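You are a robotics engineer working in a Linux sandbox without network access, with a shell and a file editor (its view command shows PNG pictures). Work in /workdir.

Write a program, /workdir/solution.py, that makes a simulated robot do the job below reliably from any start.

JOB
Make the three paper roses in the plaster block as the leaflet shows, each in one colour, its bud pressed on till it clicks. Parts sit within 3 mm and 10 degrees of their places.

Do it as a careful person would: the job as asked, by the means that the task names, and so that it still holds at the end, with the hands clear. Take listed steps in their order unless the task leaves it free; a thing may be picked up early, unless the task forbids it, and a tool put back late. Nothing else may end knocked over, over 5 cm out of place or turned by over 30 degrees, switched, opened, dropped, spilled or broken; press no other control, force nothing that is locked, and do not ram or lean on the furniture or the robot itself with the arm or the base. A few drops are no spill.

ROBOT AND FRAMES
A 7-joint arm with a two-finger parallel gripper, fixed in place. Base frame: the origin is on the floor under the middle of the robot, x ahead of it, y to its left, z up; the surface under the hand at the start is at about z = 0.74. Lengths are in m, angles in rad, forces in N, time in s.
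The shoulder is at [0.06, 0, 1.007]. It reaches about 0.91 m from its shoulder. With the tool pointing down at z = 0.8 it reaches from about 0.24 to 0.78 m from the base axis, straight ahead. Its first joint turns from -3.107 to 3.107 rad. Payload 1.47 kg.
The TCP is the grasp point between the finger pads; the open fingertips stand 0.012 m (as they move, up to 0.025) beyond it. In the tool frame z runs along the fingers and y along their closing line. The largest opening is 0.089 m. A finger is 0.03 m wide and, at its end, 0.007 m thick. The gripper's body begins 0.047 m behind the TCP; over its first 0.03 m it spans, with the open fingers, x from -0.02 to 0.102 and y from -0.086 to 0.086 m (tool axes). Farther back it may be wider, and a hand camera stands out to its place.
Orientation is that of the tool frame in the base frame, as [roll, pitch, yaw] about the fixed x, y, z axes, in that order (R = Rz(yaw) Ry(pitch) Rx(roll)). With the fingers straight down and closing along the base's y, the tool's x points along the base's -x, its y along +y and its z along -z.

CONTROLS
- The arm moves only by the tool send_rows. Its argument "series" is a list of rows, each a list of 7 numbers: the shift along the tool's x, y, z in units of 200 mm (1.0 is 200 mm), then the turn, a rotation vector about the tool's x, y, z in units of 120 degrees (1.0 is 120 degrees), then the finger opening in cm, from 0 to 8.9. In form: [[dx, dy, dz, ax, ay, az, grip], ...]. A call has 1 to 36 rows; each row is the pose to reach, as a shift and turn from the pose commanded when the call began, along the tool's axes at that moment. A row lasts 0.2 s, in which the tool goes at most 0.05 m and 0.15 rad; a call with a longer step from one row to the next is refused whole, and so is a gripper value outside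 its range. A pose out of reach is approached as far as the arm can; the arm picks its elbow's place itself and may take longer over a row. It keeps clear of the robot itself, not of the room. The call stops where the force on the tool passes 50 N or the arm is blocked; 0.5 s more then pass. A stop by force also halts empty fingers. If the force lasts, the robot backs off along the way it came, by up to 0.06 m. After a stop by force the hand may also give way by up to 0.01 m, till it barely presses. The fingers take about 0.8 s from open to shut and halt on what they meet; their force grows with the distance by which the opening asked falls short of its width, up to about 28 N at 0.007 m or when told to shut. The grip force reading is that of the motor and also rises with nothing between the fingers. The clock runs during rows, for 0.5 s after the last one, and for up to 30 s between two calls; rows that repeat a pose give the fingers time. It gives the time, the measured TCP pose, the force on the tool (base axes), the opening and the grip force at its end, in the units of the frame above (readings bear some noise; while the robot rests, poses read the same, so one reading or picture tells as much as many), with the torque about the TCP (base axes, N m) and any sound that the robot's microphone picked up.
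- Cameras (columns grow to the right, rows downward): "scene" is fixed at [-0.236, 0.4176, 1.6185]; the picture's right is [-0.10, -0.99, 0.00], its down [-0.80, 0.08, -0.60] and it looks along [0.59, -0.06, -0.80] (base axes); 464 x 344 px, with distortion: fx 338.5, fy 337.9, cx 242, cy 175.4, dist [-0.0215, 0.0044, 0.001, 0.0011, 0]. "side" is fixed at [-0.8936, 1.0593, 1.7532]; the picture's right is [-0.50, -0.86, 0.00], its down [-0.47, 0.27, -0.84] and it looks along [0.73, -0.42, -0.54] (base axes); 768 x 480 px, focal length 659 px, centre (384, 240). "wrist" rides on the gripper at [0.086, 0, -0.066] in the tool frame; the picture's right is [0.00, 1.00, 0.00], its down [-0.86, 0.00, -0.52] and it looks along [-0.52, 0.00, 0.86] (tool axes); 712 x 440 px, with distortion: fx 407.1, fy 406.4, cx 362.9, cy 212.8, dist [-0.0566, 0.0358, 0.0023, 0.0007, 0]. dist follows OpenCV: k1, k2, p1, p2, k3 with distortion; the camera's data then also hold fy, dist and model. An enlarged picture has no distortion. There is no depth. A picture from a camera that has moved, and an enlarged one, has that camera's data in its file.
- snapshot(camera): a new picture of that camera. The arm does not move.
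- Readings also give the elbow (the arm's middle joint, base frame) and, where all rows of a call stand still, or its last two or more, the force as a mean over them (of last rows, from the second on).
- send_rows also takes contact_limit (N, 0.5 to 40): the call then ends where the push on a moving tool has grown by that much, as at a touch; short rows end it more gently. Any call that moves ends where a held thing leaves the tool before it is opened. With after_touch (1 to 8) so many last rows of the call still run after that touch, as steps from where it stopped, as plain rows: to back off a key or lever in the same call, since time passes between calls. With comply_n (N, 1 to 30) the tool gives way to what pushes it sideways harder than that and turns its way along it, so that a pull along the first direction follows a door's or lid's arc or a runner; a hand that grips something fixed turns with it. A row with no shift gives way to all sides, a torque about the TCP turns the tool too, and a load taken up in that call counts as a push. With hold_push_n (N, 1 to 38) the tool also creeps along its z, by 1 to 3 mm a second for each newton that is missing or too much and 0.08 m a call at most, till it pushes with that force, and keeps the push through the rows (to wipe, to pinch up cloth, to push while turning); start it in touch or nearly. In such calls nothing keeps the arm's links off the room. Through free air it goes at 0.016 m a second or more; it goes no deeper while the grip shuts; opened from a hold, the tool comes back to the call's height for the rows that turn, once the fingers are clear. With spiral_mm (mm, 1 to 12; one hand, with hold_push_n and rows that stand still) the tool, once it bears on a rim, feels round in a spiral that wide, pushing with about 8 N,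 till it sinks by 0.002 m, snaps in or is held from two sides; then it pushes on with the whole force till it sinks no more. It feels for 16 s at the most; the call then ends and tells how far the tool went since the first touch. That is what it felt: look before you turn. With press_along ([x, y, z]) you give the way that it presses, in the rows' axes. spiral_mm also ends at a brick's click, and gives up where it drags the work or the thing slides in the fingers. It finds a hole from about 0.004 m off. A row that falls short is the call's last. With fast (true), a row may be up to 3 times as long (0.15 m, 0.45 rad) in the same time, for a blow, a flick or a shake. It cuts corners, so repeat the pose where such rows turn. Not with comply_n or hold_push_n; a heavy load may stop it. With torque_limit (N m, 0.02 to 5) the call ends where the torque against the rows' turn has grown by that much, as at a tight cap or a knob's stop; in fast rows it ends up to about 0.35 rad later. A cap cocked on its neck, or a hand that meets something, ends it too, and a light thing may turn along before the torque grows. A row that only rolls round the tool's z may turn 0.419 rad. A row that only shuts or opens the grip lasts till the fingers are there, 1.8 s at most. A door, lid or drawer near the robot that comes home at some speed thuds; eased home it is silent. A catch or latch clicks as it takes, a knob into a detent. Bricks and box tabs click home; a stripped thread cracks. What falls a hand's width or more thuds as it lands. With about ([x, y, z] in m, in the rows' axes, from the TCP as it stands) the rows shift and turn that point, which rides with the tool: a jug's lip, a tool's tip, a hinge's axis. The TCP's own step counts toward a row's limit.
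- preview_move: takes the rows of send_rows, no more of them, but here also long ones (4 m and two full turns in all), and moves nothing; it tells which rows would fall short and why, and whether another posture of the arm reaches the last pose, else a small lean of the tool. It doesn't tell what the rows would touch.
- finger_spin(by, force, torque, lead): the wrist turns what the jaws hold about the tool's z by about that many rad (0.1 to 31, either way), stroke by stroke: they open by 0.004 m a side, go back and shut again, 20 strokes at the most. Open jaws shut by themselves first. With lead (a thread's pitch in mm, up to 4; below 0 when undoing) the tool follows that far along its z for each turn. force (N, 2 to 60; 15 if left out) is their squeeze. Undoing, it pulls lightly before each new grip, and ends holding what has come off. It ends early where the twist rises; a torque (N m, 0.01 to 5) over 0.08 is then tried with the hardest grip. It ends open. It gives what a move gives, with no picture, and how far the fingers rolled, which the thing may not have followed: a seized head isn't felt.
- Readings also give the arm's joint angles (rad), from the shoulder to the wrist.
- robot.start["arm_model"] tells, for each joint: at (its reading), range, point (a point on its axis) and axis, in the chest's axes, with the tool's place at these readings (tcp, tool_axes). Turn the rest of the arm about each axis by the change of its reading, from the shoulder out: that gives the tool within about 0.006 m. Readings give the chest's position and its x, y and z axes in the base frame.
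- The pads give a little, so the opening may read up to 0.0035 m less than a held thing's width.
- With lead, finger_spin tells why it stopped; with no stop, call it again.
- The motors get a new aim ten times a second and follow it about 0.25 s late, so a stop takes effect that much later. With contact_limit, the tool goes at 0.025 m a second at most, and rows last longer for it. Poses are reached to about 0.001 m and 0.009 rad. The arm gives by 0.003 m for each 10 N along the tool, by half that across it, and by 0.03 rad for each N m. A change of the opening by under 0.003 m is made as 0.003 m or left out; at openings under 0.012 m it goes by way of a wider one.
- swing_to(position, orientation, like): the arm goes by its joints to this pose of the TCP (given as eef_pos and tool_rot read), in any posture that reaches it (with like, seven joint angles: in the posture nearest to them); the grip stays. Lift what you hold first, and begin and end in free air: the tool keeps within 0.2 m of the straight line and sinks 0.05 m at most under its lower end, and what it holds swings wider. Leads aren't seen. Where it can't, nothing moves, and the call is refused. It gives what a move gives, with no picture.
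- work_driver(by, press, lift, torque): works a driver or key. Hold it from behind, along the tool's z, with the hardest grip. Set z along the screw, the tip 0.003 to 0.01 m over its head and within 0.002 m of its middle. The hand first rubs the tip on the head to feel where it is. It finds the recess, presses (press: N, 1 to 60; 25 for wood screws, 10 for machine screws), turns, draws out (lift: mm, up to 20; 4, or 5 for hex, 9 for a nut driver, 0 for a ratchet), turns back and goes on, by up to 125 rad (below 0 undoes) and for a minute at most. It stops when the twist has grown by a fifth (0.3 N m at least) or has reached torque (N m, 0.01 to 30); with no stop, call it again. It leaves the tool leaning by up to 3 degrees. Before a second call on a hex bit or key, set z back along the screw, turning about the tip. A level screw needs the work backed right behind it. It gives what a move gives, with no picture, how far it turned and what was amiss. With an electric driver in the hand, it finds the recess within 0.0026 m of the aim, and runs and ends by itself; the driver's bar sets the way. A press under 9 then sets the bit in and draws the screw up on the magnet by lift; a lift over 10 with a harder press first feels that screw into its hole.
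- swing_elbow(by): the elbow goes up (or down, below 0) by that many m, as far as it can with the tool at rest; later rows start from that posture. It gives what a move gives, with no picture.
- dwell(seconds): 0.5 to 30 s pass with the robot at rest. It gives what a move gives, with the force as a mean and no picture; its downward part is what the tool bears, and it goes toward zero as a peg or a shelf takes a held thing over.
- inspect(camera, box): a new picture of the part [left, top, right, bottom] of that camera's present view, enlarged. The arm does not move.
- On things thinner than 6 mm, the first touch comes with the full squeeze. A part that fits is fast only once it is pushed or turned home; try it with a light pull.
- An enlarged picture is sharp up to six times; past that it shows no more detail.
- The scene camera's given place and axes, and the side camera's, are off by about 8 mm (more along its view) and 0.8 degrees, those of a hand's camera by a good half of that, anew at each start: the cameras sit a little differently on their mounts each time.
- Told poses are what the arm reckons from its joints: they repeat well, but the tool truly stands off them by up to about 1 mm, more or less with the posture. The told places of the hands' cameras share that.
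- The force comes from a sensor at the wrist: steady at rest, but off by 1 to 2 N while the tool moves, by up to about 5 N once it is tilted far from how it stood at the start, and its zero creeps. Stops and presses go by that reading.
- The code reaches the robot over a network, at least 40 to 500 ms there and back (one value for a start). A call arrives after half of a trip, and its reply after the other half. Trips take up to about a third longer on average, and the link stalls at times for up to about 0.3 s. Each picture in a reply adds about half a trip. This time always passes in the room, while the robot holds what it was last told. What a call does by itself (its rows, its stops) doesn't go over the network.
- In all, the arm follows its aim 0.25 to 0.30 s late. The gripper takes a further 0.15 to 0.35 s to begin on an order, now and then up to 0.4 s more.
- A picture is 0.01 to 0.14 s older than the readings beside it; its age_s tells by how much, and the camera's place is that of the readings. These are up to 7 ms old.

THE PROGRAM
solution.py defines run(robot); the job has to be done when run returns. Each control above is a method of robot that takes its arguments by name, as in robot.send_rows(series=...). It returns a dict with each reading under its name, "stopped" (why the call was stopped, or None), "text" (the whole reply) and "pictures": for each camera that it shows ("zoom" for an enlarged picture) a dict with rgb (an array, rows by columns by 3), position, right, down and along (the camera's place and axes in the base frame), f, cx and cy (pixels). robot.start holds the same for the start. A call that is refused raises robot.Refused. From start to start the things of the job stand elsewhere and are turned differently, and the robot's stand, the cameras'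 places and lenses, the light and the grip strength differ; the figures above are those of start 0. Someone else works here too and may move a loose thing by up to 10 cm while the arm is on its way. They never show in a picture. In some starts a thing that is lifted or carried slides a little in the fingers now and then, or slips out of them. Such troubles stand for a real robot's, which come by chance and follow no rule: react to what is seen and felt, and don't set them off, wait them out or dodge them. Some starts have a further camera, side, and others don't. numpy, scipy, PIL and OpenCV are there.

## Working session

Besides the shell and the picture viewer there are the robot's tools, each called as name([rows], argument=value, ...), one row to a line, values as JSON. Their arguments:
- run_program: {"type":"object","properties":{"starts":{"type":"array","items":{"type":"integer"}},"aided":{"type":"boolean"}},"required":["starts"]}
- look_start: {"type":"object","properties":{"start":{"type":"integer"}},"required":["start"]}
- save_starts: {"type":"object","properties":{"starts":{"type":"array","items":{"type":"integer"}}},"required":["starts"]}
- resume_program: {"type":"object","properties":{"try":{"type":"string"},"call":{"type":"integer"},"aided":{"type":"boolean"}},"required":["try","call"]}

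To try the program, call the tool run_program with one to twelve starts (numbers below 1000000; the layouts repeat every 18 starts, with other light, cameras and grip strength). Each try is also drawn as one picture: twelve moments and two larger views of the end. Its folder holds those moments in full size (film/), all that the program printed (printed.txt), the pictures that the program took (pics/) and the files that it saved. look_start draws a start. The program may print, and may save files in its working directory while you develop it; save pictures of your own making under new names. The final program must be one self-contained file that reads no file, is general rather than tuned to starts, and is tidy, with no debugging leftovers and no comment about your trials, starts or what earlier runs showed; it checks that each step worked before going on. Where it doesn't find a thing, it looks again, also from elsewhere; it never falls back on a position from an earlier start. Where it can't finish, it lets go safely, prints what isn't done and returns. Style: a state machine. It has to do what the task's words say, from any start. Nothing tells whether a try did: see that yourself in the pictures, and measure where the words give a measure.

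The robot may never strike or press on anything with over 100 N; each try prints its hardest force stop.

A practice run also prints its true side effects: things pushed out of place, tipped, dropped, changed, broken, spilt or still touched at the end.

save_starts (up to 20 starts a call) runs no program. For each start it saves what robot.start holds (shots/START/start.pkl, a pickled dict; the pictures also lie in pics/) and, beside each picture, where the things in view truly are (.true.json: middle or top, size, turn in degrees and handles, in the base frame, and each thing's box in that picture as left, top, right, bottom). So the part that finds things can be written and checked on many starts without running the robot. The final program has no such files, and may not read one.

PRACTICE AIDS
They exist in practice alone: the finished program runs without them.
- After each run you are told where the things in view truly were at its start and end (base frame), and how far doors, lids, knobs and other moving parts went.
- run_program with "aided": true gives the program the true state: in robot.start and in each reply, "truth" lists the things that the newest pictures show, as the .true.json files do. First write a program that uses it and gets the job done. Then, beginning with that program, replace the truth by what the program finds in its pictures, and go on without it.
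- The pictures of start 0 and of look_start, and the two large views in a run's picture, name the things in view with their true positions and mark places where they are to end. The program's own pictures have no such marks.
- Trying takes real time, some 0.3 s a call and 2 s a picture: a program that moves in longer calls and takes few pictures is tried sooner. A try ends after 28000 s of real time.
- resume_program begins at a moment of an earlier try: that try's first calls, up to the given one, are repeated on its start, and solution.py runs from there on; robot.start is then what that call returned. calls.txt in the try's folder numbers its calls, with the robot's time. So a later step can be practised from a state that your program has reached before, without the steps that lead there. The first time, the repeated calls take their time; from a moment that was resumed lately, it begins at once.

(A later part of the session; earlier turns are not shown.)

```bash
cd /workdir && cat src/g_motion.py src/h_grasp.py
```

```text
# ---------------------------------------------------------------- moving about

class Pilot:
    """Takes the hand from place to place without touching anything."""

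    MARGIN = 25.0

    def __init__(self, arm, eye, bench):
        self.arm, self.kin, self.eye, self.bench = arm, arm.kin, eye, bench
        self.load = None

    def forearm_gap(self, obstacles, joints):
        points = self.kin.forward(joints)[1]
        return np.min(cdist(np.linspace(points[3], points[5], 6), obstacles[:, :3]) - obstacles[:, 3]) - 60

    def gap(self, obstacles, tool, joints):
        """The least gap between the things and the hand or the forearm."""
        return min(self.forearm_gap(obstacles, joints),
                   self.bench.clearance(obstacles, tool, self.arm.opening, self.load))

    def roomy(self, obstacles, tool, margin):
        """Whether the arm can stand at a pose with this gap."""
        return any(self.gap(obstacles, tool, joints) >= margin for joints in self.kin.postures(tool))

    def reaches(self, obstacles, tool):
        return any(self.forearm_gap(obstacles, joints) > 10 for joints in self.kin.postures(tool))

    def line(self, obstacles, start, goal, joints, widening=0.0):
        """Joint angles after a straight move, or None unless the gap keeps up with that at its ends."""
        length = start.distance(goal) + 150 * start.angle(goal)
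        shares, gaps = np.linspace(0, 1, int(length / 15) + 2), []
        for share in shares:
            tool = start.toward(goal, share)
            joints = self.kin.solve(tool, joints) if share else joints
            if joints is None:
                return None
            gaps.append(self.gap(obstacles, tool, joints))
        needed = np.minimum(gaps[0] + widening * length * shares, gaps[-1] + widening * length * (1 - shares))
        return joints if np.all(gaps > np.minimum(needed, self.MARGIN) - 2) else None

    def arc_is_free(self, obstacles, first, last):
        postures = np.linspace(first, last, int(abs(last - first).max() / 0.06) + 2)
        return all(self.gap(obstacles, self.kin.forward(q)[0], q) > self.MARGIN for q in postures)

    def exit(self, obstacles, tool, joints, height):
        """A pose, with its joint angles, that lifts the hand in a straight line to a height over the table."""
        points = np.r_[corners(finger_boxes(self.arm.opening)).reshape(-1, 3), corners(BODY_BOXES).reshape(-1, 3)]
        points = points if self.load is None else np.r_[points, self.load]
        rise = max(0.0, self.bench.table + height - tool(points)[:, 2].min())
        if rise == 0:
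            return tool, joints
        ways = sorted(compass(8), key=lambda way: way @ heading(self.kin.azimuth(tool.p)))
        for aside in [0 * Z] + [slope * way for slope in (0.3, 0.7, 1.3) for way in ways]:
            above = tool.shifted(rise * (Z + aside))
            reached = self.line(obstacles, tool, above, joints)
            if reached is not None:
                return above, reached
        return None

    def routes(self, obstacles, goal):
        """Free ways up, over by the joints and down: the poses at both ends of the arc, and its last posture."""
        postures = self.kin.postures(goal)
        for heights in ((90, 90), (90, 190), (190, 90), (190, 190), (260, 260), (330, 260), (260, 330), (330, 330),
                        (420, 420)):
            out = self.exit(obstacles, self.arm.aim, self.arm.joints, heights[0])
            for joints in postures if out else ():
                over = self.exit(obstacles, goal, joints, heights[1])
                if over and self.arc_is_free(obstacles, out[1], over[1]):
                    yield out[0], *over

    def travel(self, goal, without=None):
        """Goes straight to a near pose, else by a route, which is checked anew from each posture on the way."""
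        arm, obstacles, refusals = self.arm, self.bench.obstacles(without), 0
        if (arm.aim.distance(goal) < 250 and arm.aim.angle(goal) < 1
                and self.line(obstacles, arm.aim, goal, arm.joints, 0.2) is not None):
            return self.slide(goal)
        for _ in range(25):
            route = next(itertools.islice(self.routes(obstacles, goal), refusals // 2, None), None)
            if route is None:
                break
            out, over, joints = route
            pieces = int(abs(joints - arm.joints).max() / (0.5 if refusals % 2 else 1.3)) + 1
            posture = arm.joints + (joints - arm.joints) / pieces
            if arm.aim.distance(out) > 3:
                self.slide(out)
            elif not arm.swing(over if pieces == 1 else self.kin.forward(posture)[0], posture):
                refusals += 1
            elif pieces == 1:
                return self.slide(goal)
        raise Setback("there is no free way")

    def slide(self, goal, step=35.0):
        if self.arm.aim.distance(goal) + 100 * self.arm.aim.angle(goal) > 0.2:
            self.follow([(goal, step)])

    def follow(self, legs):
        if not self.arm.follow(legs, rest=1):
            raise Setback(self.arm.reply["stopped"] or "the arm did not get there")

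    def look_at(self, point, radius, slant=0.0):
        """Two close pictures of a point from above, past the roses, a hand's width apart; none if there is no room."""
        def shade(pair):
            return sum(self.bench.shade(tool(self.eye.mount.p), point) for tool in pair) // 12

        obstacles, out = self.bench.obstacles(), self.kin.azimuth(point)
        pairs = [[self.eye.facing(point, hand_axes(out + side * DEG, NADIR - slant + pitch * DEG), distance, (aside, -25))
                  for aside in (55, -55)]
                 for distance, pitch, side in itertools.product((250, 300, 360), (0, 12, -15, -30, 25),
                                                                (0, 45, -45, 90, -90, 130, -130))]
        for pair in sorted(pairs, key=shade):
            if all(self.roomy(obstacles, tool, self.MARGIN + 5) for tool in pair):
                return [self.picture(tool, point, radius) for tool in sorted(pair, key=self.arm.aim.distance)]
        return []

    def lift(self, upright, without):
        """Takes the load straight up; unless it must stay upright, backward where something is in the way."""
        def room(way):
            return min(self.bench.clearance(obstacles, tool.shifted(share * way), self.arm.opening, self.load)
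                       for share in (0.4, 0.7, 1))

        tool, obstacles = self.arm.aim, self.bench.obstacles(without)
        up, back = 55 * Z, 10 * Z - 55 * tool.axis
        if upright or room(up) > min(3, room(back)):
            self.follow([(tool.shifted(15 * Z), 5), (tool.shifted(up), 20)])
        else:
            self.follow([(tool.shifted(7 * Z), 4), (tool.shifted(back), 12)])

    def picture(self, tool, point, radius):
        self.travel(tool)
        return self.eye.close(point, radius, self.load)

    def peeks(self, tool, point, radius):
        """Poses near one of the tool, in its attitude, that show a point from its left and its right."""
        obstacles, found = self.bench.obstacles(), []
        back = -unit((tool.R[:, 0] + tool.axis) * [1, 1, 0])
        for side in (1, -1, 0):
            for aside, up, behind in ((30, 30, 30), (30, 40, 40), (30, 60, 15), (30, 80, 0), (45, 10, 60),
                                      (35, 5, 90), (50, 30, 60), (30, 15, 115), (50, 60, 60)):
                pose = tool.shifted(up * Z + behind * back + side * aside * tool.R[:, 1])
                if (len(found) < 2 and self.eye.sees(pose, point, radius, self.load)
                        and self.roomy(obstacles, pose, 8)):
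                    found.append(pose)
                    break
        return sorted(found, key=self.arm.aim.distance)
# ---------------------------------------------------------------- choosing grasps

Grasp = namedtuple("Grasp", "pose size width cost family")
Placing = namedtuple("Placing", "pose tool cost")
RELEASE = 8.0
MAX_DROP = 8


def grasp_at(tips, axes, size, width, cost, *family):
    """A grasp in the part's frame, from the middle of the fingertips.

    The part gives from its size to the width. Grasps of one family differ only by the part's symmetry.
    """
    return Grasp(Pose(tips - finger_reach(width) * axes[:, 2], axes), size, width, cost, family)


def tips_round(point, axes, slant, depth):
    """The middle of slanting fingertips that take in a point and end only so far below it."""
    beyond = depth if slant == 0 else 0.65 * depth
    inset = min(15.0, (depth - beyond * np.cos(slant) + 1e-6) / max(abs(np.sin(slant)), 1e-9))
    return point + np.sign(slant) * (15 - inset) * axes[:, 0] + beyond * axes[:, 2]


def bowl_grasps(shape):
    """Across the rim, the calyx only by two of its points; or from the back, slanting so as to turn it over."""
    width = {CALYX: 52.7, LARGE: 52.5, MEDIUM: 40.7, SMALL: 28.0}[shape]
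    for side in range(30, 390, 60 if shape is CALYX else 15):
        cost = 0.3 * (side % 60 != 30)
        for pitch, depth in [(0, 4.5)] + [(pitch, 7) for pitch in (0, 15, -15, 30, -30, 45, -45, 60, -60)]:
            axes = hand_axes(side * DEG, pitch * DEG)
            yield grasp_at(shape.height * Z + depth * axes[:, 2], axes, 2 * shape.span, width,
                           cost + abs(pitch) / 15 + 7 - depth, side % 60, pitch, depth)
        for pitch, awkwardness in ((-33, 2), (-22, 5), (58, 2), (45, 5)):
            axes = np.diag([1, -1, -1]) @ hand_axes(side * DEG, pitch * DEG)
            yield grasp_at(tips_round((shape.height - 5) * Z, axes, pitch * DEG, 3.8), axes, 2 * shape.span, width,
                           cost + awkwardness, pitch)


def stem_grasps():
    """From above by the spike, the leaves out of the camera's way; or from the side by collar, spike or foot.

    From the side, only a slanting grasp of the collar lets the camera see the hole; the others serve to move it.
    """
    for side, pitch in itertools.product((90, 70, 110, 50, 130, -90, -70, -110, -50, -130), (0, 15, -15, 30, 45)):
        yield grasp_at((COLLAR + 4 + 6.5 * abs(np.tan(pitch * DEG))) * Z, hand_axes(side * DEG, pitch * DEG), 20, 4,
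                       abs(pitch) / 15 + abs(abs(side) - 90) / 60, side, pitch)
    holds = [(COLLAR - 1, 13, 5.5, pitch, 10) for pitch in (50, 70, 110, 130)]
    holds += [(height, width, depth, 90, 13 - depth) for height, width in ((98, 13), (115, 13), (125, 4), (20, 6))
              for depth in (4.5, 2.2)]
    for (height, width, depth, pitch, cost), side, sign in itertools.product(holds, range(0, 360, 15), (1, -1)):
        axes = hand_axes(side * DEG, sign * pitch * DEG)
        yield grasp_at(tips_round(height * Z, axes, sign * (pitch - 90) * DEG, depth), axes, width + 2, width,
                       2 if sign * pitch == -50 else cost, side, sign * pitch, height)


def bud_grasps():
    """By its upper half, to be fitted; or any way, to be laid down better. Its upper side counts as x."""
    for side in range(0, 360, 15):
        for pitch, beyond in ((90, 5), (90, 3), (78, 0), (45, 0), (30, -4), (15, -9), (0, -15)):
            axes = hand_axes(side * DEG, pitch * DEG)
            corner = beyond * heading(side * DEG) + (13 if pitch > 30 else 16) * Z
            yield grasp_at(corner + 15 * axes[:, 0], axes, 15.6, 15, (5 - beyond) / 4 if pitch > 45 else pitch / 15,
                           pitch, beyond)
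    for side, slant in itertools.product(range(0, 360, 90), (0, 15, 30, 45)):
        axes = turn(-Y * np.pi / 2).T @ hand_axes(side * DEG, slant * DEG)
        size = 28.0 if side % 180 else 15.6
        yield grasp_at(tips_round(14 * Z, axes, slant * DEG, 5.2), axes, size, size - 0.5, 2 + side % 180 / 60,
                       side, slant, None)


GRASPS = {STEM: list(stem_grasps()), BUD: list(bud_grasps()),
          **{shape: list(bowl_grasps(shape)) for shape in (CALYX, LARGE, MEDIUM, SMALL)}}


def picks(bench, obstacles, part):
    """The free grasps of a part, each with its cost and the opening to come with, the best first."""
    obstacles = obstacles[np.linalg.norm(obstacles[:, :3] - part.pose.p, axis=1) < 420]
    lying = part.shape in (STEM, BUD) and part.pose.tilt > 30 * DEG
    upward = Pose(0 * Z, turn(Z * np.arctan2(part.pose.R[2, 1], part.pose.R[2, 0]) * lying))
    found = []
    for grasp in GRASPS[part.shape]:
        grasp = grasp._replace(pose=upward * grasp.pose)
        tool = part.pose * grasp.pose
        slant = np.pi - tool.tilt
        if slant > 65 * DEG:
            continue
        options = []
        for opening in grasp.size + np.array([12, 7]):
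            floor, gap = np.min([bench.gaps(obstacles, tool.shifted(-back * tool.axis), width) for back, width in
                                 ((0, grasp.width), (0, opening), (20, opening), (45, opening))], axis=0)
            if floor > 0.2 and gap > 0.5:
                options.append((max(0.0, 4 - gap) + max(0.0, 1 - floor / 4) + (opening < grasp.size + 10), opening))
                if gap > 4:
                    break
        if options:
            found.append((grasp.cost + min(options)[0] + slant / (30 * DEG), grasp, min(options)[1]))
    return sorted(found, key=lambda pick: pick[0])


def dragging(pilot, obstacles, part, tried):
    """The best way to draw a part into the open: the pose with the shut fingertips on it, and their shift."""
    def room(tool, shifts):
        return min(bench.clearance(obstacles, tool.shifted(shift), 0) for shift in shifts)

    bench, middle, ways = pilot.bench, part.pose(part.shape.middle), []
    points = (part.pose(np.outer((20, 60, 100), Z)) if part.shape is STEM else
              [middle, *middle + 0.5 * part.shape.radius * compass(6)])
    gains = []
    for shift in 60 * compass(12):
        gap = np.min(cdist([middle + shift], obstacles[:, :3]) - obstacles[:, 3], initial=60)
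        gains.append((min(gap, bench.off_block(middle + shift)) + 0.1 * min(0, bench.on_mat(middle + shift)), shift))
    for point, side, pitch in itertools.product(points, range(0, 360, 15), (0, 20, -20, 40, -40, 55, -55)):
        axes = hand_axes(side * DEG, pitch * DEG)
        tool = Pose(point + 15 * np.sign(pitch) * axes[:, 0] + 2 * Z - finger_reach(0) * axes[:, 2], axes)
        gap = room(tool, (0 * Z, 20 * Z, 20 * Z - 45 * tool.axis))
        if gap > 0.5:
            cost = (abs(pitch) + 6 * max(0.0, 4 - gap) + 30 * sum(tool.angle(old) < 30 * DEG for old in tried)
                    + 3 * np.linalg.norm(point - middle) * (part.shape is not STEM))
            ways += [(cost - 2 * gain, tool, shift) for gain, shift in gains]
    for _, tool, shift in sorted(ways, key=lambda way: way[0]):
        if (room(tool, [share * shift + 2 * Z for share in (0.1, 0.25, 0.5, 1)] + [shift + 40 * Z]) > 0.5
                and all(pilot.reaches(obstacles, tool.shifted(by)) for by in (20 * Z - 45 * tool.axis, 0 * Z, shift))):
            return tool, shift
    raise Setback("the fingers can't get at the part")


def strain(joints):
    """A cost for postures near the ends of the joints' ranges or near a straight wrist."""
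    excess = [1.3 - joints[3], joints[3] - 2.6, 0.5 - abs(joints[5]), joints[5] - 2.3, abs(joints[6]) - 2.3]
    return abs(joints[4]) / 2 + 4 * np.maximum(excess, 0).sum()


def placings(pilot, obstacles, targets, held, width):
    """The ways to bring a held part to one of its target poses, or so far over it that the fingers fit."""
    kin, found = pilot.kin, []
    for target in targets:
        drop, lack = 0, np.inf
        while lack > 0 and drop <= MAX_DROP:
            pose = target.shifted(drop * Z)
            tool = pose * held.inverse()
            lack = 2 - min(pilot.bench.clearance(obstacles, tool, opening) for opening in (width, width + RELEASE))
            drop += max(0.0, np.ceil(lack))
        postures = kin.postures(tool) if lack <= 0 else []
        if postures and kin.postures(tool.shifted(70 * Z)):
            joints = postures[0]
            room = pilot.bench.clearance(obstacles, tool.shifted(40 * Z), width)
            forearm = pilot.forearm_gap(obstacles, joints)
            if forearm > 10:
                found.append(Placing(pose, tool, drop / 2 + strain(joints) + max(0.0, 35 - min(room, forearm)) / 8))
    return sorted(found, key=lambda placing: placing.cost)


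def resting_way(pilot, shape, held):
    """The best way to lay a held part on a free place: a bowl as upright as can be, others on their side."""
    bench, obstacles, found = pilot.bench, pilot.bench.obstacles(), []
    for rank, place in enumerate(bench.free_places(pilot.kin.shoulder, min(shape.radius, 30))):
        for side, pitch in itertools.product(range(0, 360, 30), (-42, -35, -25, -12, 0, 15, 30, 45, 57, 65, 72)):
            axes = hand_axes(side * DEG, pitch * DEG) @ held.R
            pose = Pose(place - axes @ shape.middle, axes)
            pose = pose.shifted((place[2] - pose(shape.skin)[:, 2].min()) * Z)
            wrong = pose.tilt if isinstance(shape, Bowl) else abs(pose.tilt - np.pi / 2)
            awkward = max(0.0, pose.axis @ heading(pilot.kin.azimuth(place)) * {STEM: 1, BUD: -1}.get(shape, 0))
            found.append((rank + wrong / (3 * DEG) + 6 * awkward, pose))
    best = None
    for cost, pose in sorted(found, key=lambda entry: entry[0]):
        if best and cost >= best.cost:
            break
        for way in placings(pilot, obstacles, [pose], held, pilot.arm.opening):
            roomy = (bench.clearance(obstacles, way.tool.shifted(50 * Z), OPEN) > 5
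                     and np.all(cdist(pose(shape.skin), obstacles[:, :3]) > obstacles[:, 3]))
            if roomy and (best is None or cost + way.cost < best.cost):
                best = way._replace(cost=cost + way.cost)
    return best
```

```bash
cd /workdir && sed -n 1,290p src/i_job.py
```

```text
# ---------------------------------------------------------------- the job

Step = namedtuple("Step", "shape colour rose")
LAYERS = (CALYX, LARGE, MEDIUM, SMALL, BUD)
ROSES = {RED: "red", CREAM: "cream", PINK: "pink"}
STEPS = [Step(shape, GREEN if shape in (STEM, CALYX) else colour, rose)
         for shape in (STEM, *LAYERS, None) for rose, colour in enumerate(ROSES)]
SPOT_RADIUS = {STEM: 6, CALYX: 17.5, LARGE: 26, MEDIUM: 19.5, SMALL: 13, BUD: 8}
TABLE = 740.0
HOLE_DEPTH = 35.0
TRIES = 12
HOVER = 20.0
SEARCH = [0 * Z] * 2 + [radius * heading(side * DEG) for radius, first in ((1, 0), (1.8, 30))
                        for side in first + np.array([0, 180, 60, 240, 120, 300])]


class Job:
    """The state machine. Each state is a method that returns the next one.

    The steps fit one part each; the last three, which have no shape, check a finished rose.
    """

    def __init__(self, robot):
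        self.arm = Arm(robot)
        self.eye = Eye(self.arm)
        self.bench = self.pilot = None
        self.steps = list(STEPS)
        self.setbacks, self.misses, self.tried, self.searched = 0, 0, [], []
        self.part = self.views = self.held = self.placing = self.touched = self.trouble = None

    def run(self):
        state = self.survey
        while state:
            try:
                state = state()
            except Exception as trouble:
                self.trouble = trouble
                self.setbacks += 1
                state = self.recover if self.setbacks <= TRIES else self.give_up

    @property
    def step(self):
        return self.steps[0]

    @property
    def rose(self):
        return self.bench.roses[self.step.rose]

    # ------------------------------------------------------------ states

    def survey(self):
        """Pictures of the whole bench from an arc round the robot, another one after each setback."""
        arm, kin = self.arm, self.arm.kin
        radius, shift = ((530, 0), (560, 6), (500, 3))[self.setbacks % 3]
        poses = [self.eye.facing([*kin.shoulder[:2], TABLE] + radius * heading(side),
                                 hand_axes(side + 90 * DEG, 23 * DEG), 450, (0, -62))
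                 for side in (np.arange(-78, 105, 13) - shift) * DEG]
        if self.pilot:
            self.pilot.travel(poses[0])
        else:
            arm.move(Pose([*arm.aim.p[:2], max(arm.aim.p[2], TABLE + 350)], arm.aim.R))
            if not any(arm.swing(poses[0], joints) for joints in kin.postures(poses[0])):
                raise Setback("the arm does not reach the place to look from")
        self.views = []
        for pose in poses:
            arm.move(pose, rest=1)
            self.views.append(self.eye.wide())
        if not self.pilot:
            return self.calibrate
        self.bench.follow_block(self.views)
        self.bench.update(self.views)
        return self.begin

    def calibrate(self):
        """Finds the block, and with its holes the true mount of the camera."""
        self.eye.palette = Palette(self.views)
        block = find_block(self.views, TABLE + BLOCK_SIZE[2])
        if block is None:
            raise Setback("the block is not to be seen")
        bench = Bench(block)
        bench.update(self.views)
        pilot, out, views = Pilot(self.arm, self.eye, bench), self.arm.kin.azimuth(block.p), []
        for side, pitch, distance in ((90, 31, 300), (90, 0, 170), (45, 0, 230), (0, 10, 200), (-45, 0, 230),
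                                      (-90, 0, 170), (-90, 31, 300)):
            pose = self.eye.facing(block.p, hand_axes(out + side * DEG, pitch * DEG), distance)
            if pilot.roomy(bench.obstacles(), pose, pilot.MARGIN):
                pilot.travel(pose)
                views.append(self.eye.wide())
        for view in self.views:
            view.forget()
        block = calibrate(self.eye, self.views + views, block)
        if block is None:
            raise Setback("the block's holes are not to be seen")
        if block.R[:, 0] @ heading(out + 90 * DEG) > 0:
            block = block * Pose(0 * Z, turn(Z * np.pi))
        for view in self.views:
            view.forget()
        self.bench = Bench(block)
        self.bench.update(self.views)
        self.pilot = Pilot(self.arm, self.eye, self.bench)
        return self.begin

    def begin(self):
        """Takes up the present step."""
        if not self.steps:
            return self.finish
        if self.step.shape is None:
            return self.review
        if self.rose and self.rose[-1].shape is self.step.shape:
            return self.verify
        return self.align if self.held else self.locate

    def advance(self):
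        self.steps.pop(0)
        self.setbacks, self.misses, self.tried, self.searched, self.touched = 0, 0, [], [], None
        return self.begin

    def locate(self):
        """Looks closely at the likely spots till the step's part is among them, at last at its seat."""
        shape, colour, _ = self.step
        for spot in self.candidates():
            self.views = self.pilot.look_at(spot.middle, *((78, 14 * DEG) if spot.standing else (shape.field, 0)))
            self.bench.blank(self.views, spot.middle[2])
            pose = self.views and self.identify(spot)
            if pose:
                self.bench.forget(spot, pose(shape.skin))
                self.part = Part(shape, colour, self.bench.settled(shape, pose))
                return self.grasp
            self.searched.append(spot.middle)
        if self.setbacks % 2 == 0:
            raise Setback("the part is not to be seen")
        self.assume_seated()
        return self.begin

    def grasp(self):
        """Takes the part, if possible with a grasp that also lets it be fitted."""
        arm, pilot, (shape, colour, pose) = self.arm, self.pilot, self.part
        grasp, opening = self.choose_grasp()
        if grasp is None:
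            return self.drag
        tool = pose * grasp.pose
        self.tried.append(tool)
        arm.set_grip(opening)
        pilot.travel(tool.shifted(-45 * tool.axis), self.part)
        view = self.eye.close(pose(SPIKE.middle if shape is STEM else shape.middle), 45)
        self.bench.blank([view], pose(shape.middle)[2])
        found = fit(shape, colour, [view], pose, CLOSE, Prior(pose, np.eye(3), [2, 2, 1, 0.03, 0.03, 0.05]))
        if found.support < 0.45:
            raise Setback("the part is no longer where it was")
        tool = tool.shifted(found.pose(grasp.pose.p) - tool.p)
        pilot.slide(tool.shifted(-25 * tool.axis), 20)
        if not arm.feel(tool, 3, 4) and arm.aim.distance(tool) > 2:
            self.tried += [tool] * 2
            raise Setback("the fingers met something on the way to the part")
        arm.pinch(grasp.width)
        if not arm.pinches or arm.opening > max(grasp.size, grasp.width) + 3:
            raise Setback("the fingers did not close on the part")
        self.carry(arm.pose.inverse() * found.pose)
        pilot.lift(shape is STEM and pose.tilt < 30 * DEG, self.part)
        self.measure_held()
        return self.align

    def drag(self):
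        """Draws a part that no grasp can get at into the open, with the shut fingertips pressed lightly on it."""
        arm, pilot = self.arm, self.pilot
        obstacles = np.r_[self.bench.obstacles(self.part), self.bench.clutter(self.views, self.part, False)]
        tool, shift = dragging(pilot, obstacles, self.part, self.tried)
        self.tried.append(tool)
        arm.set_grip(0)
        pilot.travel(tool.shifted(20 * Z - 45 * tool.axis), self.part)
        pilot.slide(tool.shifted(20 * Z), 15)
        arm.feel(tool.shifted(-4 * Z), 1.5, 3)
        arm.feel(arm.aim.shifted(shift), 5, 10)
        pilot.slide(arm.aim.shifted(15 * Z - 25 * tool.axis), 10)
        raise Setback("the part lay out of the fingers' reach")

    def align(self):
        """Measures the target from beside its place and the held part over it, in the attitude for fitting."""
        shape = self.step.shape
        for self.placing in self.placings(self.held, self.arm.opening):
            peeks = self.pilot.peeks(self.over(0) * self.held.inverse(), self.mouth(), 7)
            if len(peeks) == 2:
                break
        else:
            return self.set_down
        views = [self.pilot.picture(pose, self.mouth() - (0 if shape is STEM else 15) * Z, 38) for pose in peeks]
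        if shape is STEM:
            self.measure_block(views)
        else:
            self.measure_rose(views)
        self.adjust_placing()
        self.bring(self.over(HOVER))
        view = self.measure_held()
        if shape is not STEM:
            self.measure_spike(views + [view.behind([view.tool(self.pilot.load)])])
        self.adjust_placing()
        return self.insert

    def insert(self):
        """Lowers the part into or onto its place. Where it meets a rim, the next try goes beside."""
        arm, shape, pose = self.arm, self.step.shape, self.placing.pose
        aside = SEARCH[self.misses % len(SEARCH)] * (0.9 if shape is BUD else 1.3)
        over = self.over(3).shifted(aside)
        self.bring(over, 0.35 if shape is BUD else 0.5)
        arm.clicked = False
        arm.feel(arm.aim.shifted(-9 * Z), 1, 3 if shape is STEM else 5)
        self.check_held()
        sunk = over.p[2] - (arm.pose * self.held).p[2]
        if sunk < 7:
            self.misses += 1
            self.touched = self.mouth()[2] + 3 - sunk if abs(sunk - 3) < 2.5 else None
            self.pilot.slide(arm.aim.shifted(HOVER * Z), 6)
            if self.misses % 5 == 0:
                raise Setback("the part does not go into its place")
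            return self.align
        arm.feel(Pose([*self.hole()[:2], pose.p[2]], pose.R) * self.held.inverse(), 2, 5)
        self.check_held()
        if (arm.pose * self.held).p[2] - pose.p[2] > 4:
            raise Setback("the part sticks on its way down")
        return self.release

    def release(self):
        """Lets the part settle on its seat and draws the hand off."""
        self.shift_rose((self.hole() - self.rose[-1].pose.p) * [1, 1, 0] if self.rose else 0 * Z)
        self.rose.append(self.part._replace(pose=Pose(self.seats()[0].p, self.placing.pose.R)))
        self.let_go(Z)
        return self.press if self.step.shape is BUD else self.verify

    def verify(self):
        """Looks whether the part sits where it should; one that sits wrongly is taken again."""
        shape, colour, pose = self.rose[-1]
        point = pose((STEM.height - 15) * Z if shape is STEM else shape.middle)
        peeks = self.pilot.peeks(self.arm.aim.shifted(-30 * Z), point, 10) if self.arm.aim.distance(pose) < 220 else []
        self.views = [self.pilot.picture(tool, point, 40) for tool in peeks]
        found = self.views and seek(shape, colour, self.views, pose, [3, 3, 3, 0.1, 0.1, 0.3])
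        if not (found and self.seated(found)):
            self.views = self.pilot.look_at(pose(shape.middle), shape.radius + 25, 14 * DEG * (shape is STEM))
            found = self.views and (recognise_standing(self.views, pose.p) if shape is STEM else
                                    recognise(shape, colour, self.views, pose(shape.middle), 14))
        if found and self.seated(found):
            self.rose[-1] = Part(shape, colour, self.seats()[0])
            top = COLLAR * Z if shape is STEM else shape.middle
            self.shift_rose((found.pose(top) - pose(top)) * [1, 1, 0])
            return self.press if shape is BUD else self.advance
        self.rose.pop()
        if not found or found.support < 0.5 or len(self.tried) > TRIES:
            raise Setback("the part is not on its place")
        self.part = Part(shape, colour, found.pose.shifted(np.clip(pose.p[2] - found.pose.p[2], 0, 3) * Z))
        return self.grasp

    def press(self):
        """Pushes the bud with the shut fingertips till it clicks, steering against the arm's sideways give."""
        arm, pose = self.arm, self.rose[-1].pose
        arm.set_grip(0)
        top = self.go_over(pose(BUD.height * Z), arm.kin.azimuth(pose.p))
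        if arm.feel(top.shifted(-4 * Z), 1, 3) or arm.aim.p[2] > top.p[2] + 7:
            raise Setback("the bud is not on its spike")
        touch, rest, way = arm.pose, arm.force[2], [arm.aim]
        while not arm.clicked and arm.force[2] - rest < 33 and len(way) < 18:
            arm.feel(arm.aim.shifted(0.7 * (touch.p - arm.pose.p) * [1, 1, 0] - 2 * Z), 0.7, 36)
            way.append(arm.aim)
        arm.follow([(pose, 2) for pose in way[::-1]] + [(way[0].shifted(3 * Z), 1.5), (way[0].shifted(40 * Z), 15)])
        if not arm.clicked:
            raise Setback("the bud does not click")
        return self.advance

    def review(self):
        """Measures how a finished rose stands in its hole."""
        shape, colour, pose = self.rose[2]
        views = self.pilot.look_at(pose(shape.middle), 42)
        found = views and seek(shape, colour, views, pose, [3, 3, 1, 0.02, 0.02, 0.05], self.rose[3:])
        if not found or found.support < 0.4:
            raise Setback("the rose is not as it was left")
        self.shift_rose(1.25 * (found.pose(shape.height * Z) - self.hole()) * [1, 1, 0]
                        - (self.rose[-1].pose.p - self.hole()) * [1, 1, 0])
        upright = np.linalg.norm((self.rose[-1].pose.p - self.hole())[:2]) < 1.5
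        return self.advance if upright or len(self.tried) > 3 else self.straighten

    def straighten(self):
        """Brings a leaning rose upright by nearly shutting the fingers round its bud."""
        arm, bud = self.arm, self.rose[-1].pose
        by = (self.hole() - bud.p) * [1, 1, 0]
        arm.set_grip(36)
        top = self.go_over(bud(BUD.height * Z) + by, np.arctan2(by[0], -by[1]))
        self.tried.append(top)
        if not arm.feel(top.shifted(-7.5 * Z), 1.5, 3):
            raise Setback("the fingers met something beside the bud")
        arm.set_grip(16.5)
        arm.set_grip(30)
        self.pilot.slide(top.shifted(40 * Z), 12)
```

```bash
cd /workdir && sed -n 290,530p src/i_job.py
```

```text
        self.pilot.slide(top.shifted(40 * Z), 12)
        self.shift_rose(by)
        return self.review

    def set_down(self):
        """Lays the part on a free place, to be taken anew; opens wide, since a lost one may be caught in the hand."""
        arm, (shape, colour, _), held = self.arm, self.step, self.held
        if not arm.pinches:
            self.held = None
        way = resting_way(self.pilot, shape, held)
        if way is None:
            raise Setback("there is no place to lay the part down")
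        self.pilot.travel(way.tool.shifted(40 * Z))
        arm.feel(way.tool.shifted(-2 * Z), 2, 2.5)
        middle = (arm.pose * held)(shape.middle)
        self.let_go(Z)
        arm.set_grip(OPEN)
        self.bench.spots.append(Spot(colour, middle, SPOT_RADIUS[shape], False))
        self.searched = []
        if len(self.tried) > TRIES:
            raise Setback("no grasp lets the part be fitted")
        return self.survey if self.setbacks else self.begin

    def recover(self):
        """Gets the hand clear. A part that is still held well is tried again; else the bench is mapped anew."""
        arm = self.arm
        if not self.pilot:
            return self.survey
        if not self.held:
            self.let_go(-arm.aim.axis)
            return self.survey
        offset = (arm.pose * self.held).p - self.mouth()
        arm.move(arm.aim.shifted(np.clip(35 - offset[2], 1, 80) * Z), 10, rest=1)
        if not arm.pinches and np.linalg.norm(offset[:2]) < 30:
            self.assume_seated()
        if not arm.pinches and self.step.shape is STEM:
            self.let_go(Z)
            return self.survey
        if isinstance(self.trouble, Slip) or not arm.pinches or self.setbacks % 3 == 0:
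            return self.set_down
        self.measure_held()
        return self.align

    def finish(self):
        print("The three roses are made.")

    def give_up(self):
        """Lays down what the hand holds, draws it off and tells what is left."""
        if self.held:
            with suppress(Exception):
                self.set_down()
        with suppress(Exception):
            self.let_go(Z)
        left = [f"{shape.name if shape else 'check'} of the {list(ROSES.values())[rose]} rose"
                for shape, _, rose in self.steps]
        print(f"Stopped because {self.trouble}. Not done: {', '.join(left)}.")

    # ------------------------------------------------------------ what the states share

    def candidates(self):
        """The spots that may be the step's part, the likeliest and least searched first."""
        shape, colour, _ = self.step

        def doubt(spot):
            size = 0 if spot.standing else abs(np.log(spot.radius / SPOT_RADIUS[shape])) + 0.5 * (shape is STEM)
            looks = sum(np.linalg.norm(spot.middle - old) < 20 for old in self.searched)
            return size + 0.4 * looks + max(0.0, -self.bench.on_mat(spot.middle) - 100) / 300

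        spots = [spot for spot in self.bench.spots if spot.colour == colour and spot.standing <= (shape is STEM)]
        return [spot for spot in sorted(spots, key=doubt) if doubt(spot) < 1 + 0.5 * self.setbacks][:4]

    def identify(self, spot):
        """The pose of the step's part if the views show it at or near a spot."""
        shape, colour, _ = self.step
        mosaic, table = local_mosaic(self.views, spot.middle, shape.field, 1.0), self.bench.table
        if shape is STEM:
            fits = find_standing_stems(mosaic, table) or [recognise_lying(self.views, *find_green_line(mosaic, table)[1:])]
            found = min(fits, key=lambda found: np.linalg.norm(found.pose(STEM.middle) - spot.middle))
            return found.pose if min(found.support, found.detail) > 0.5 else None
        near = [other for other in self.bench.loose_spots(mosaic) if other.colour == colour]
        for other in sorted(near, key=lambda other: np.linalg.norm(other.middle - spot.middle))[:2]:
            found = recognise(shape, colour, self.views, other.middle)
            if found.support > 0.55 and colour_share(shape, colour, self.views, found.pose) > 0.6:
                return found.pose
        return None

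    def hole(self):
        return self.bench.block(HOLES[self.step.rose] * X)

    def seats(self):
        """The poses, all alike, that the step's part is to end in."""
        shape, block = self.step.shape, self.bench.block
        if shape is STEM:
            return [Pose(self.hole() - HOLE_DEPTH * Z, block.R)]
        level = LAYERS.index(shape)
        spins = np.arange(0, 360, 15) if shape is BUD else np.arange(0, 360, 60) + 30 * (level % 2)
        return [Pose(self.rose[0].pose((COLLAR + level * Bowl.HUB) * Z), block.R @ turn(Z * spin * DEG))
                for spin in spins]

    def assume_seated(self):
        """Puts the step's part on its seat in the map, where it will be checked next."""
        shape, colour, _ = self.step
        self.rose[:] = [part for part in self.rose if part.shape is not shape] + [Part(shape, colour, self.seats()[0])]

    def seated(self, found):
        """Whether a fit shows the step's part on its seat."""
        seat = min(self.seats(), key=found.pose.angle)
        if self.step.shape is BUD:
            return (found.support > 0.6 and abs(found.pose.axis[2]) > 0.97
                    and np.linalg.norm(found.pose(BUD.middle) - seat(BUD.middle)) < 8)
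        return (found.support > 0.5 and found.pose.angle(seat) < (8.5 if self.setbacks else 6) * DEG
                and found.pose.p[2] - seat.p[2] < 2.5 and found.pose.distance(seat) < 7)

    def mouth(self):
        """Where the part first meets its place: at the hole's rim or the spike's tip."""
        return self.hole() if self.step.shape is STEM else self.rose[0].pose(STEM.height * Z)

    def over(self, height):
        """The part's pose for fitting, so far over the mouth."""
        return Pose(self.mouth() + height * Z, self.placing.pose.R)

    def choose_grasp(self):
        """The best grasp for taking and fitting, with the opening to come with; if need be it nudges loose parts."""
        shape, _, pose = self.part
        known, fitting = self.bench.obstacles(self.part), {}
        for loose in (True, False):
            best = np.inf, None, None
            for cost, grasp, opening in picks(self.bench, np.r_[known, self.bench.clutter(self.views, self.part, loose)],
                                              self.part):
                tool = pose * grasp.pose
                cost += 4 * sum(tool.distance(old) < 30 and tool.angle(old) < 25 * DEG for old in self.tried)
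                if cost + fitting.get(grasp.family, 0) < best[0] and all(
                        self.pilot.reaches(known, tool.shifted(by)) for by in (0 * Z, -45 * tool.axis, 55 * Z)):
                    if grasp.family not in fitting:
                        ways = self.placings(grasp.pose.inverse(), grasp.width)
                        fitting[grasp.family] = min([way.cost for way in ways] + [12])
                    best = min(best, (cost + fitting[grasp.family], grasp, opening), key=lambda entry: entry[0])
            if best[1]:
                break
        return best[1:]

    def placings(self, held, width):
        """The ways to fit the part; a stem that is held from the side may first be stood in turned wrongly."""
        obstacles, seats = self.bench.obstacles(), self.seats()
        ways = placings(self.pilot, obstacles, seats, held, width)
        if self.step.shape is STEM and self.part.pose.tilt > 30 * DEG:
            seats = [seats[0] * Pose(0 * Z, turn(Z * spin * DEG)) for spin in range(15, 360, 15)]
            ways += [way._replace(cost=way.cost + 3) for way in placings(self.pilot, obstacles, seats, held, width)]
        return ways

    def adjust_placing(self):
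        """Keeps to the chosen way of fitting, with the latest measures."""
        tool, ways = self.placing.tool, self.placings(self.held, self.arm.opening)
        self.placing = min(ways, key=lambda way: way.tool.angle(tool), default=None)
        if self.placing is None or self.placing.tool.angle(tool) > 25 * DEG:
            raise Setback("the part has shifted in the fingers")

    def carry(self, held):
        self.held = held
        self.pilot.load = held and held(self.step.shape.skin)

    def let_go(self, away):
        """Opens the fingers a little, if they hold something, and draws the hand off."""
        if self.arm.pinches:
            self.arm.set_grip(self.arm.opening + RELEASE + 2)
        self.carry(None)
        clear = self.arm.aim.shifted(20 * away)
        self.arm.follow([(clear, 7), (clear.shifted(30 * Z), 15)], rest=1)

    def go_over(self, point, side):
        """Goes over a point, fingers down and closing about across a heading; gives the pose with the tips at it."""
        obstacles = self.bench.obstacles()
        for change in np.array([0, 180, 25, -155, -25, 155, 50, -130, -50, 130, 90, -90]) * DEG:
            tool = Pose(point + finger_reach(self.arm.opening) * Z, hand_axes(side + change))
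            if self.pilot.roomy(obstacles, tool.shifted(14 * Z), 6):
                self.pilot.travel(tool.shifted(14 * Z))
                return tool
        raise Setback("the bud can't be reached from above")

    def check_held(self):
        if not self.arm.pinches:
            raise Slip("the part has slipped out")

    def measure_held(self):
        """Fits the part as it sits in the fingers; gives the picture."""
        shape = self.step.shape
        self.check_held()
        pose = self.arm.pose * self.held
        view = self.eye.close(pose(shape.middle), max(shape.radius + 8, 28))
        found = recognise_held(shape, view, pose, self.arm.opening)
        if found.support < 0.5:
            raise Slip("the part is not in the fingers as it should be")
        self.carry(view.tool.inverse() * found.pose)
        return view

    def measure_block(self, views):
        block = self.bench.block
        found = fit(BLOCK, None, views, block, CLOSE, Prior(block, np.eye(3), [2, 2, 0.7, 1e-4, 1e-4, 0.005]))
        if found.detail < 0.4:
            raise Setback("the hole is not where it was")
        self.bench.move_block(found.pose)

    def measure_rose(self, views):
        """Finds the rose by its top part."""
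        shape, colour, pose = self.rose[-1]
        found = seek(shape, colour, views, pose, [3, 3, 1, 0.03, 0.03, 0.05])
        if found.support < 0.4:
            raise Setback("the rose is not as it was left")
        point = COLLAR * Z if shape is STEM else 0 * Z
        self.shift_rose(found.pose(point) - pose(point))

    def measure_spike(self, views):
        """Finds the spike's tip; once the part has touched it, its height is known."""
        if self.touched:
            self.shift_rose((self.touched - self.mouth()[2]) * Z)
        spread = [1.2, 1.2, 0.2 if self.touched else 0.7, 0.005, 0.005, 1e-3]
        found = seek(SPIKE, None, views, self.rose[0].pose, spread, self.rose[1:])
        if found.support > 0.5:
            self.shift_rose(found.pose(STEM.height * Z) - self.mouth())

    def shift_rose(self, by):
        self.rose[:] = [part._replace(pose=part.pose.shifted(by)) for part in self.rose]

    def bring(self, pose, tolerance=3.0):
        """Brings the held part over to a pose; where the joints stick short of it, comes from the other side."""
        goal, aim = pose * self.held.inverse(), self.arm.aim
        level = max(aim.p[2], goal.p[2])
        self.pilot.follow([(Pose([*aim.p[:2], level], aim.R), 10), (Pose([*goal.p[:2], level], goal.R), 20),
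                           (goal, 12)])
        for _ in range(4):
            miss = (pose.p - (self.arm.pose * self.held).p) * [1, 1, 0]
            if np.linalg.norm(miss) < tolerance:
                break
            self.pilot.follow([(goal.shifted(3 * unit(miss)), 3)] * 2 + [(goal, 1.5)])


def run(robot):
    Job(robot).run()
```

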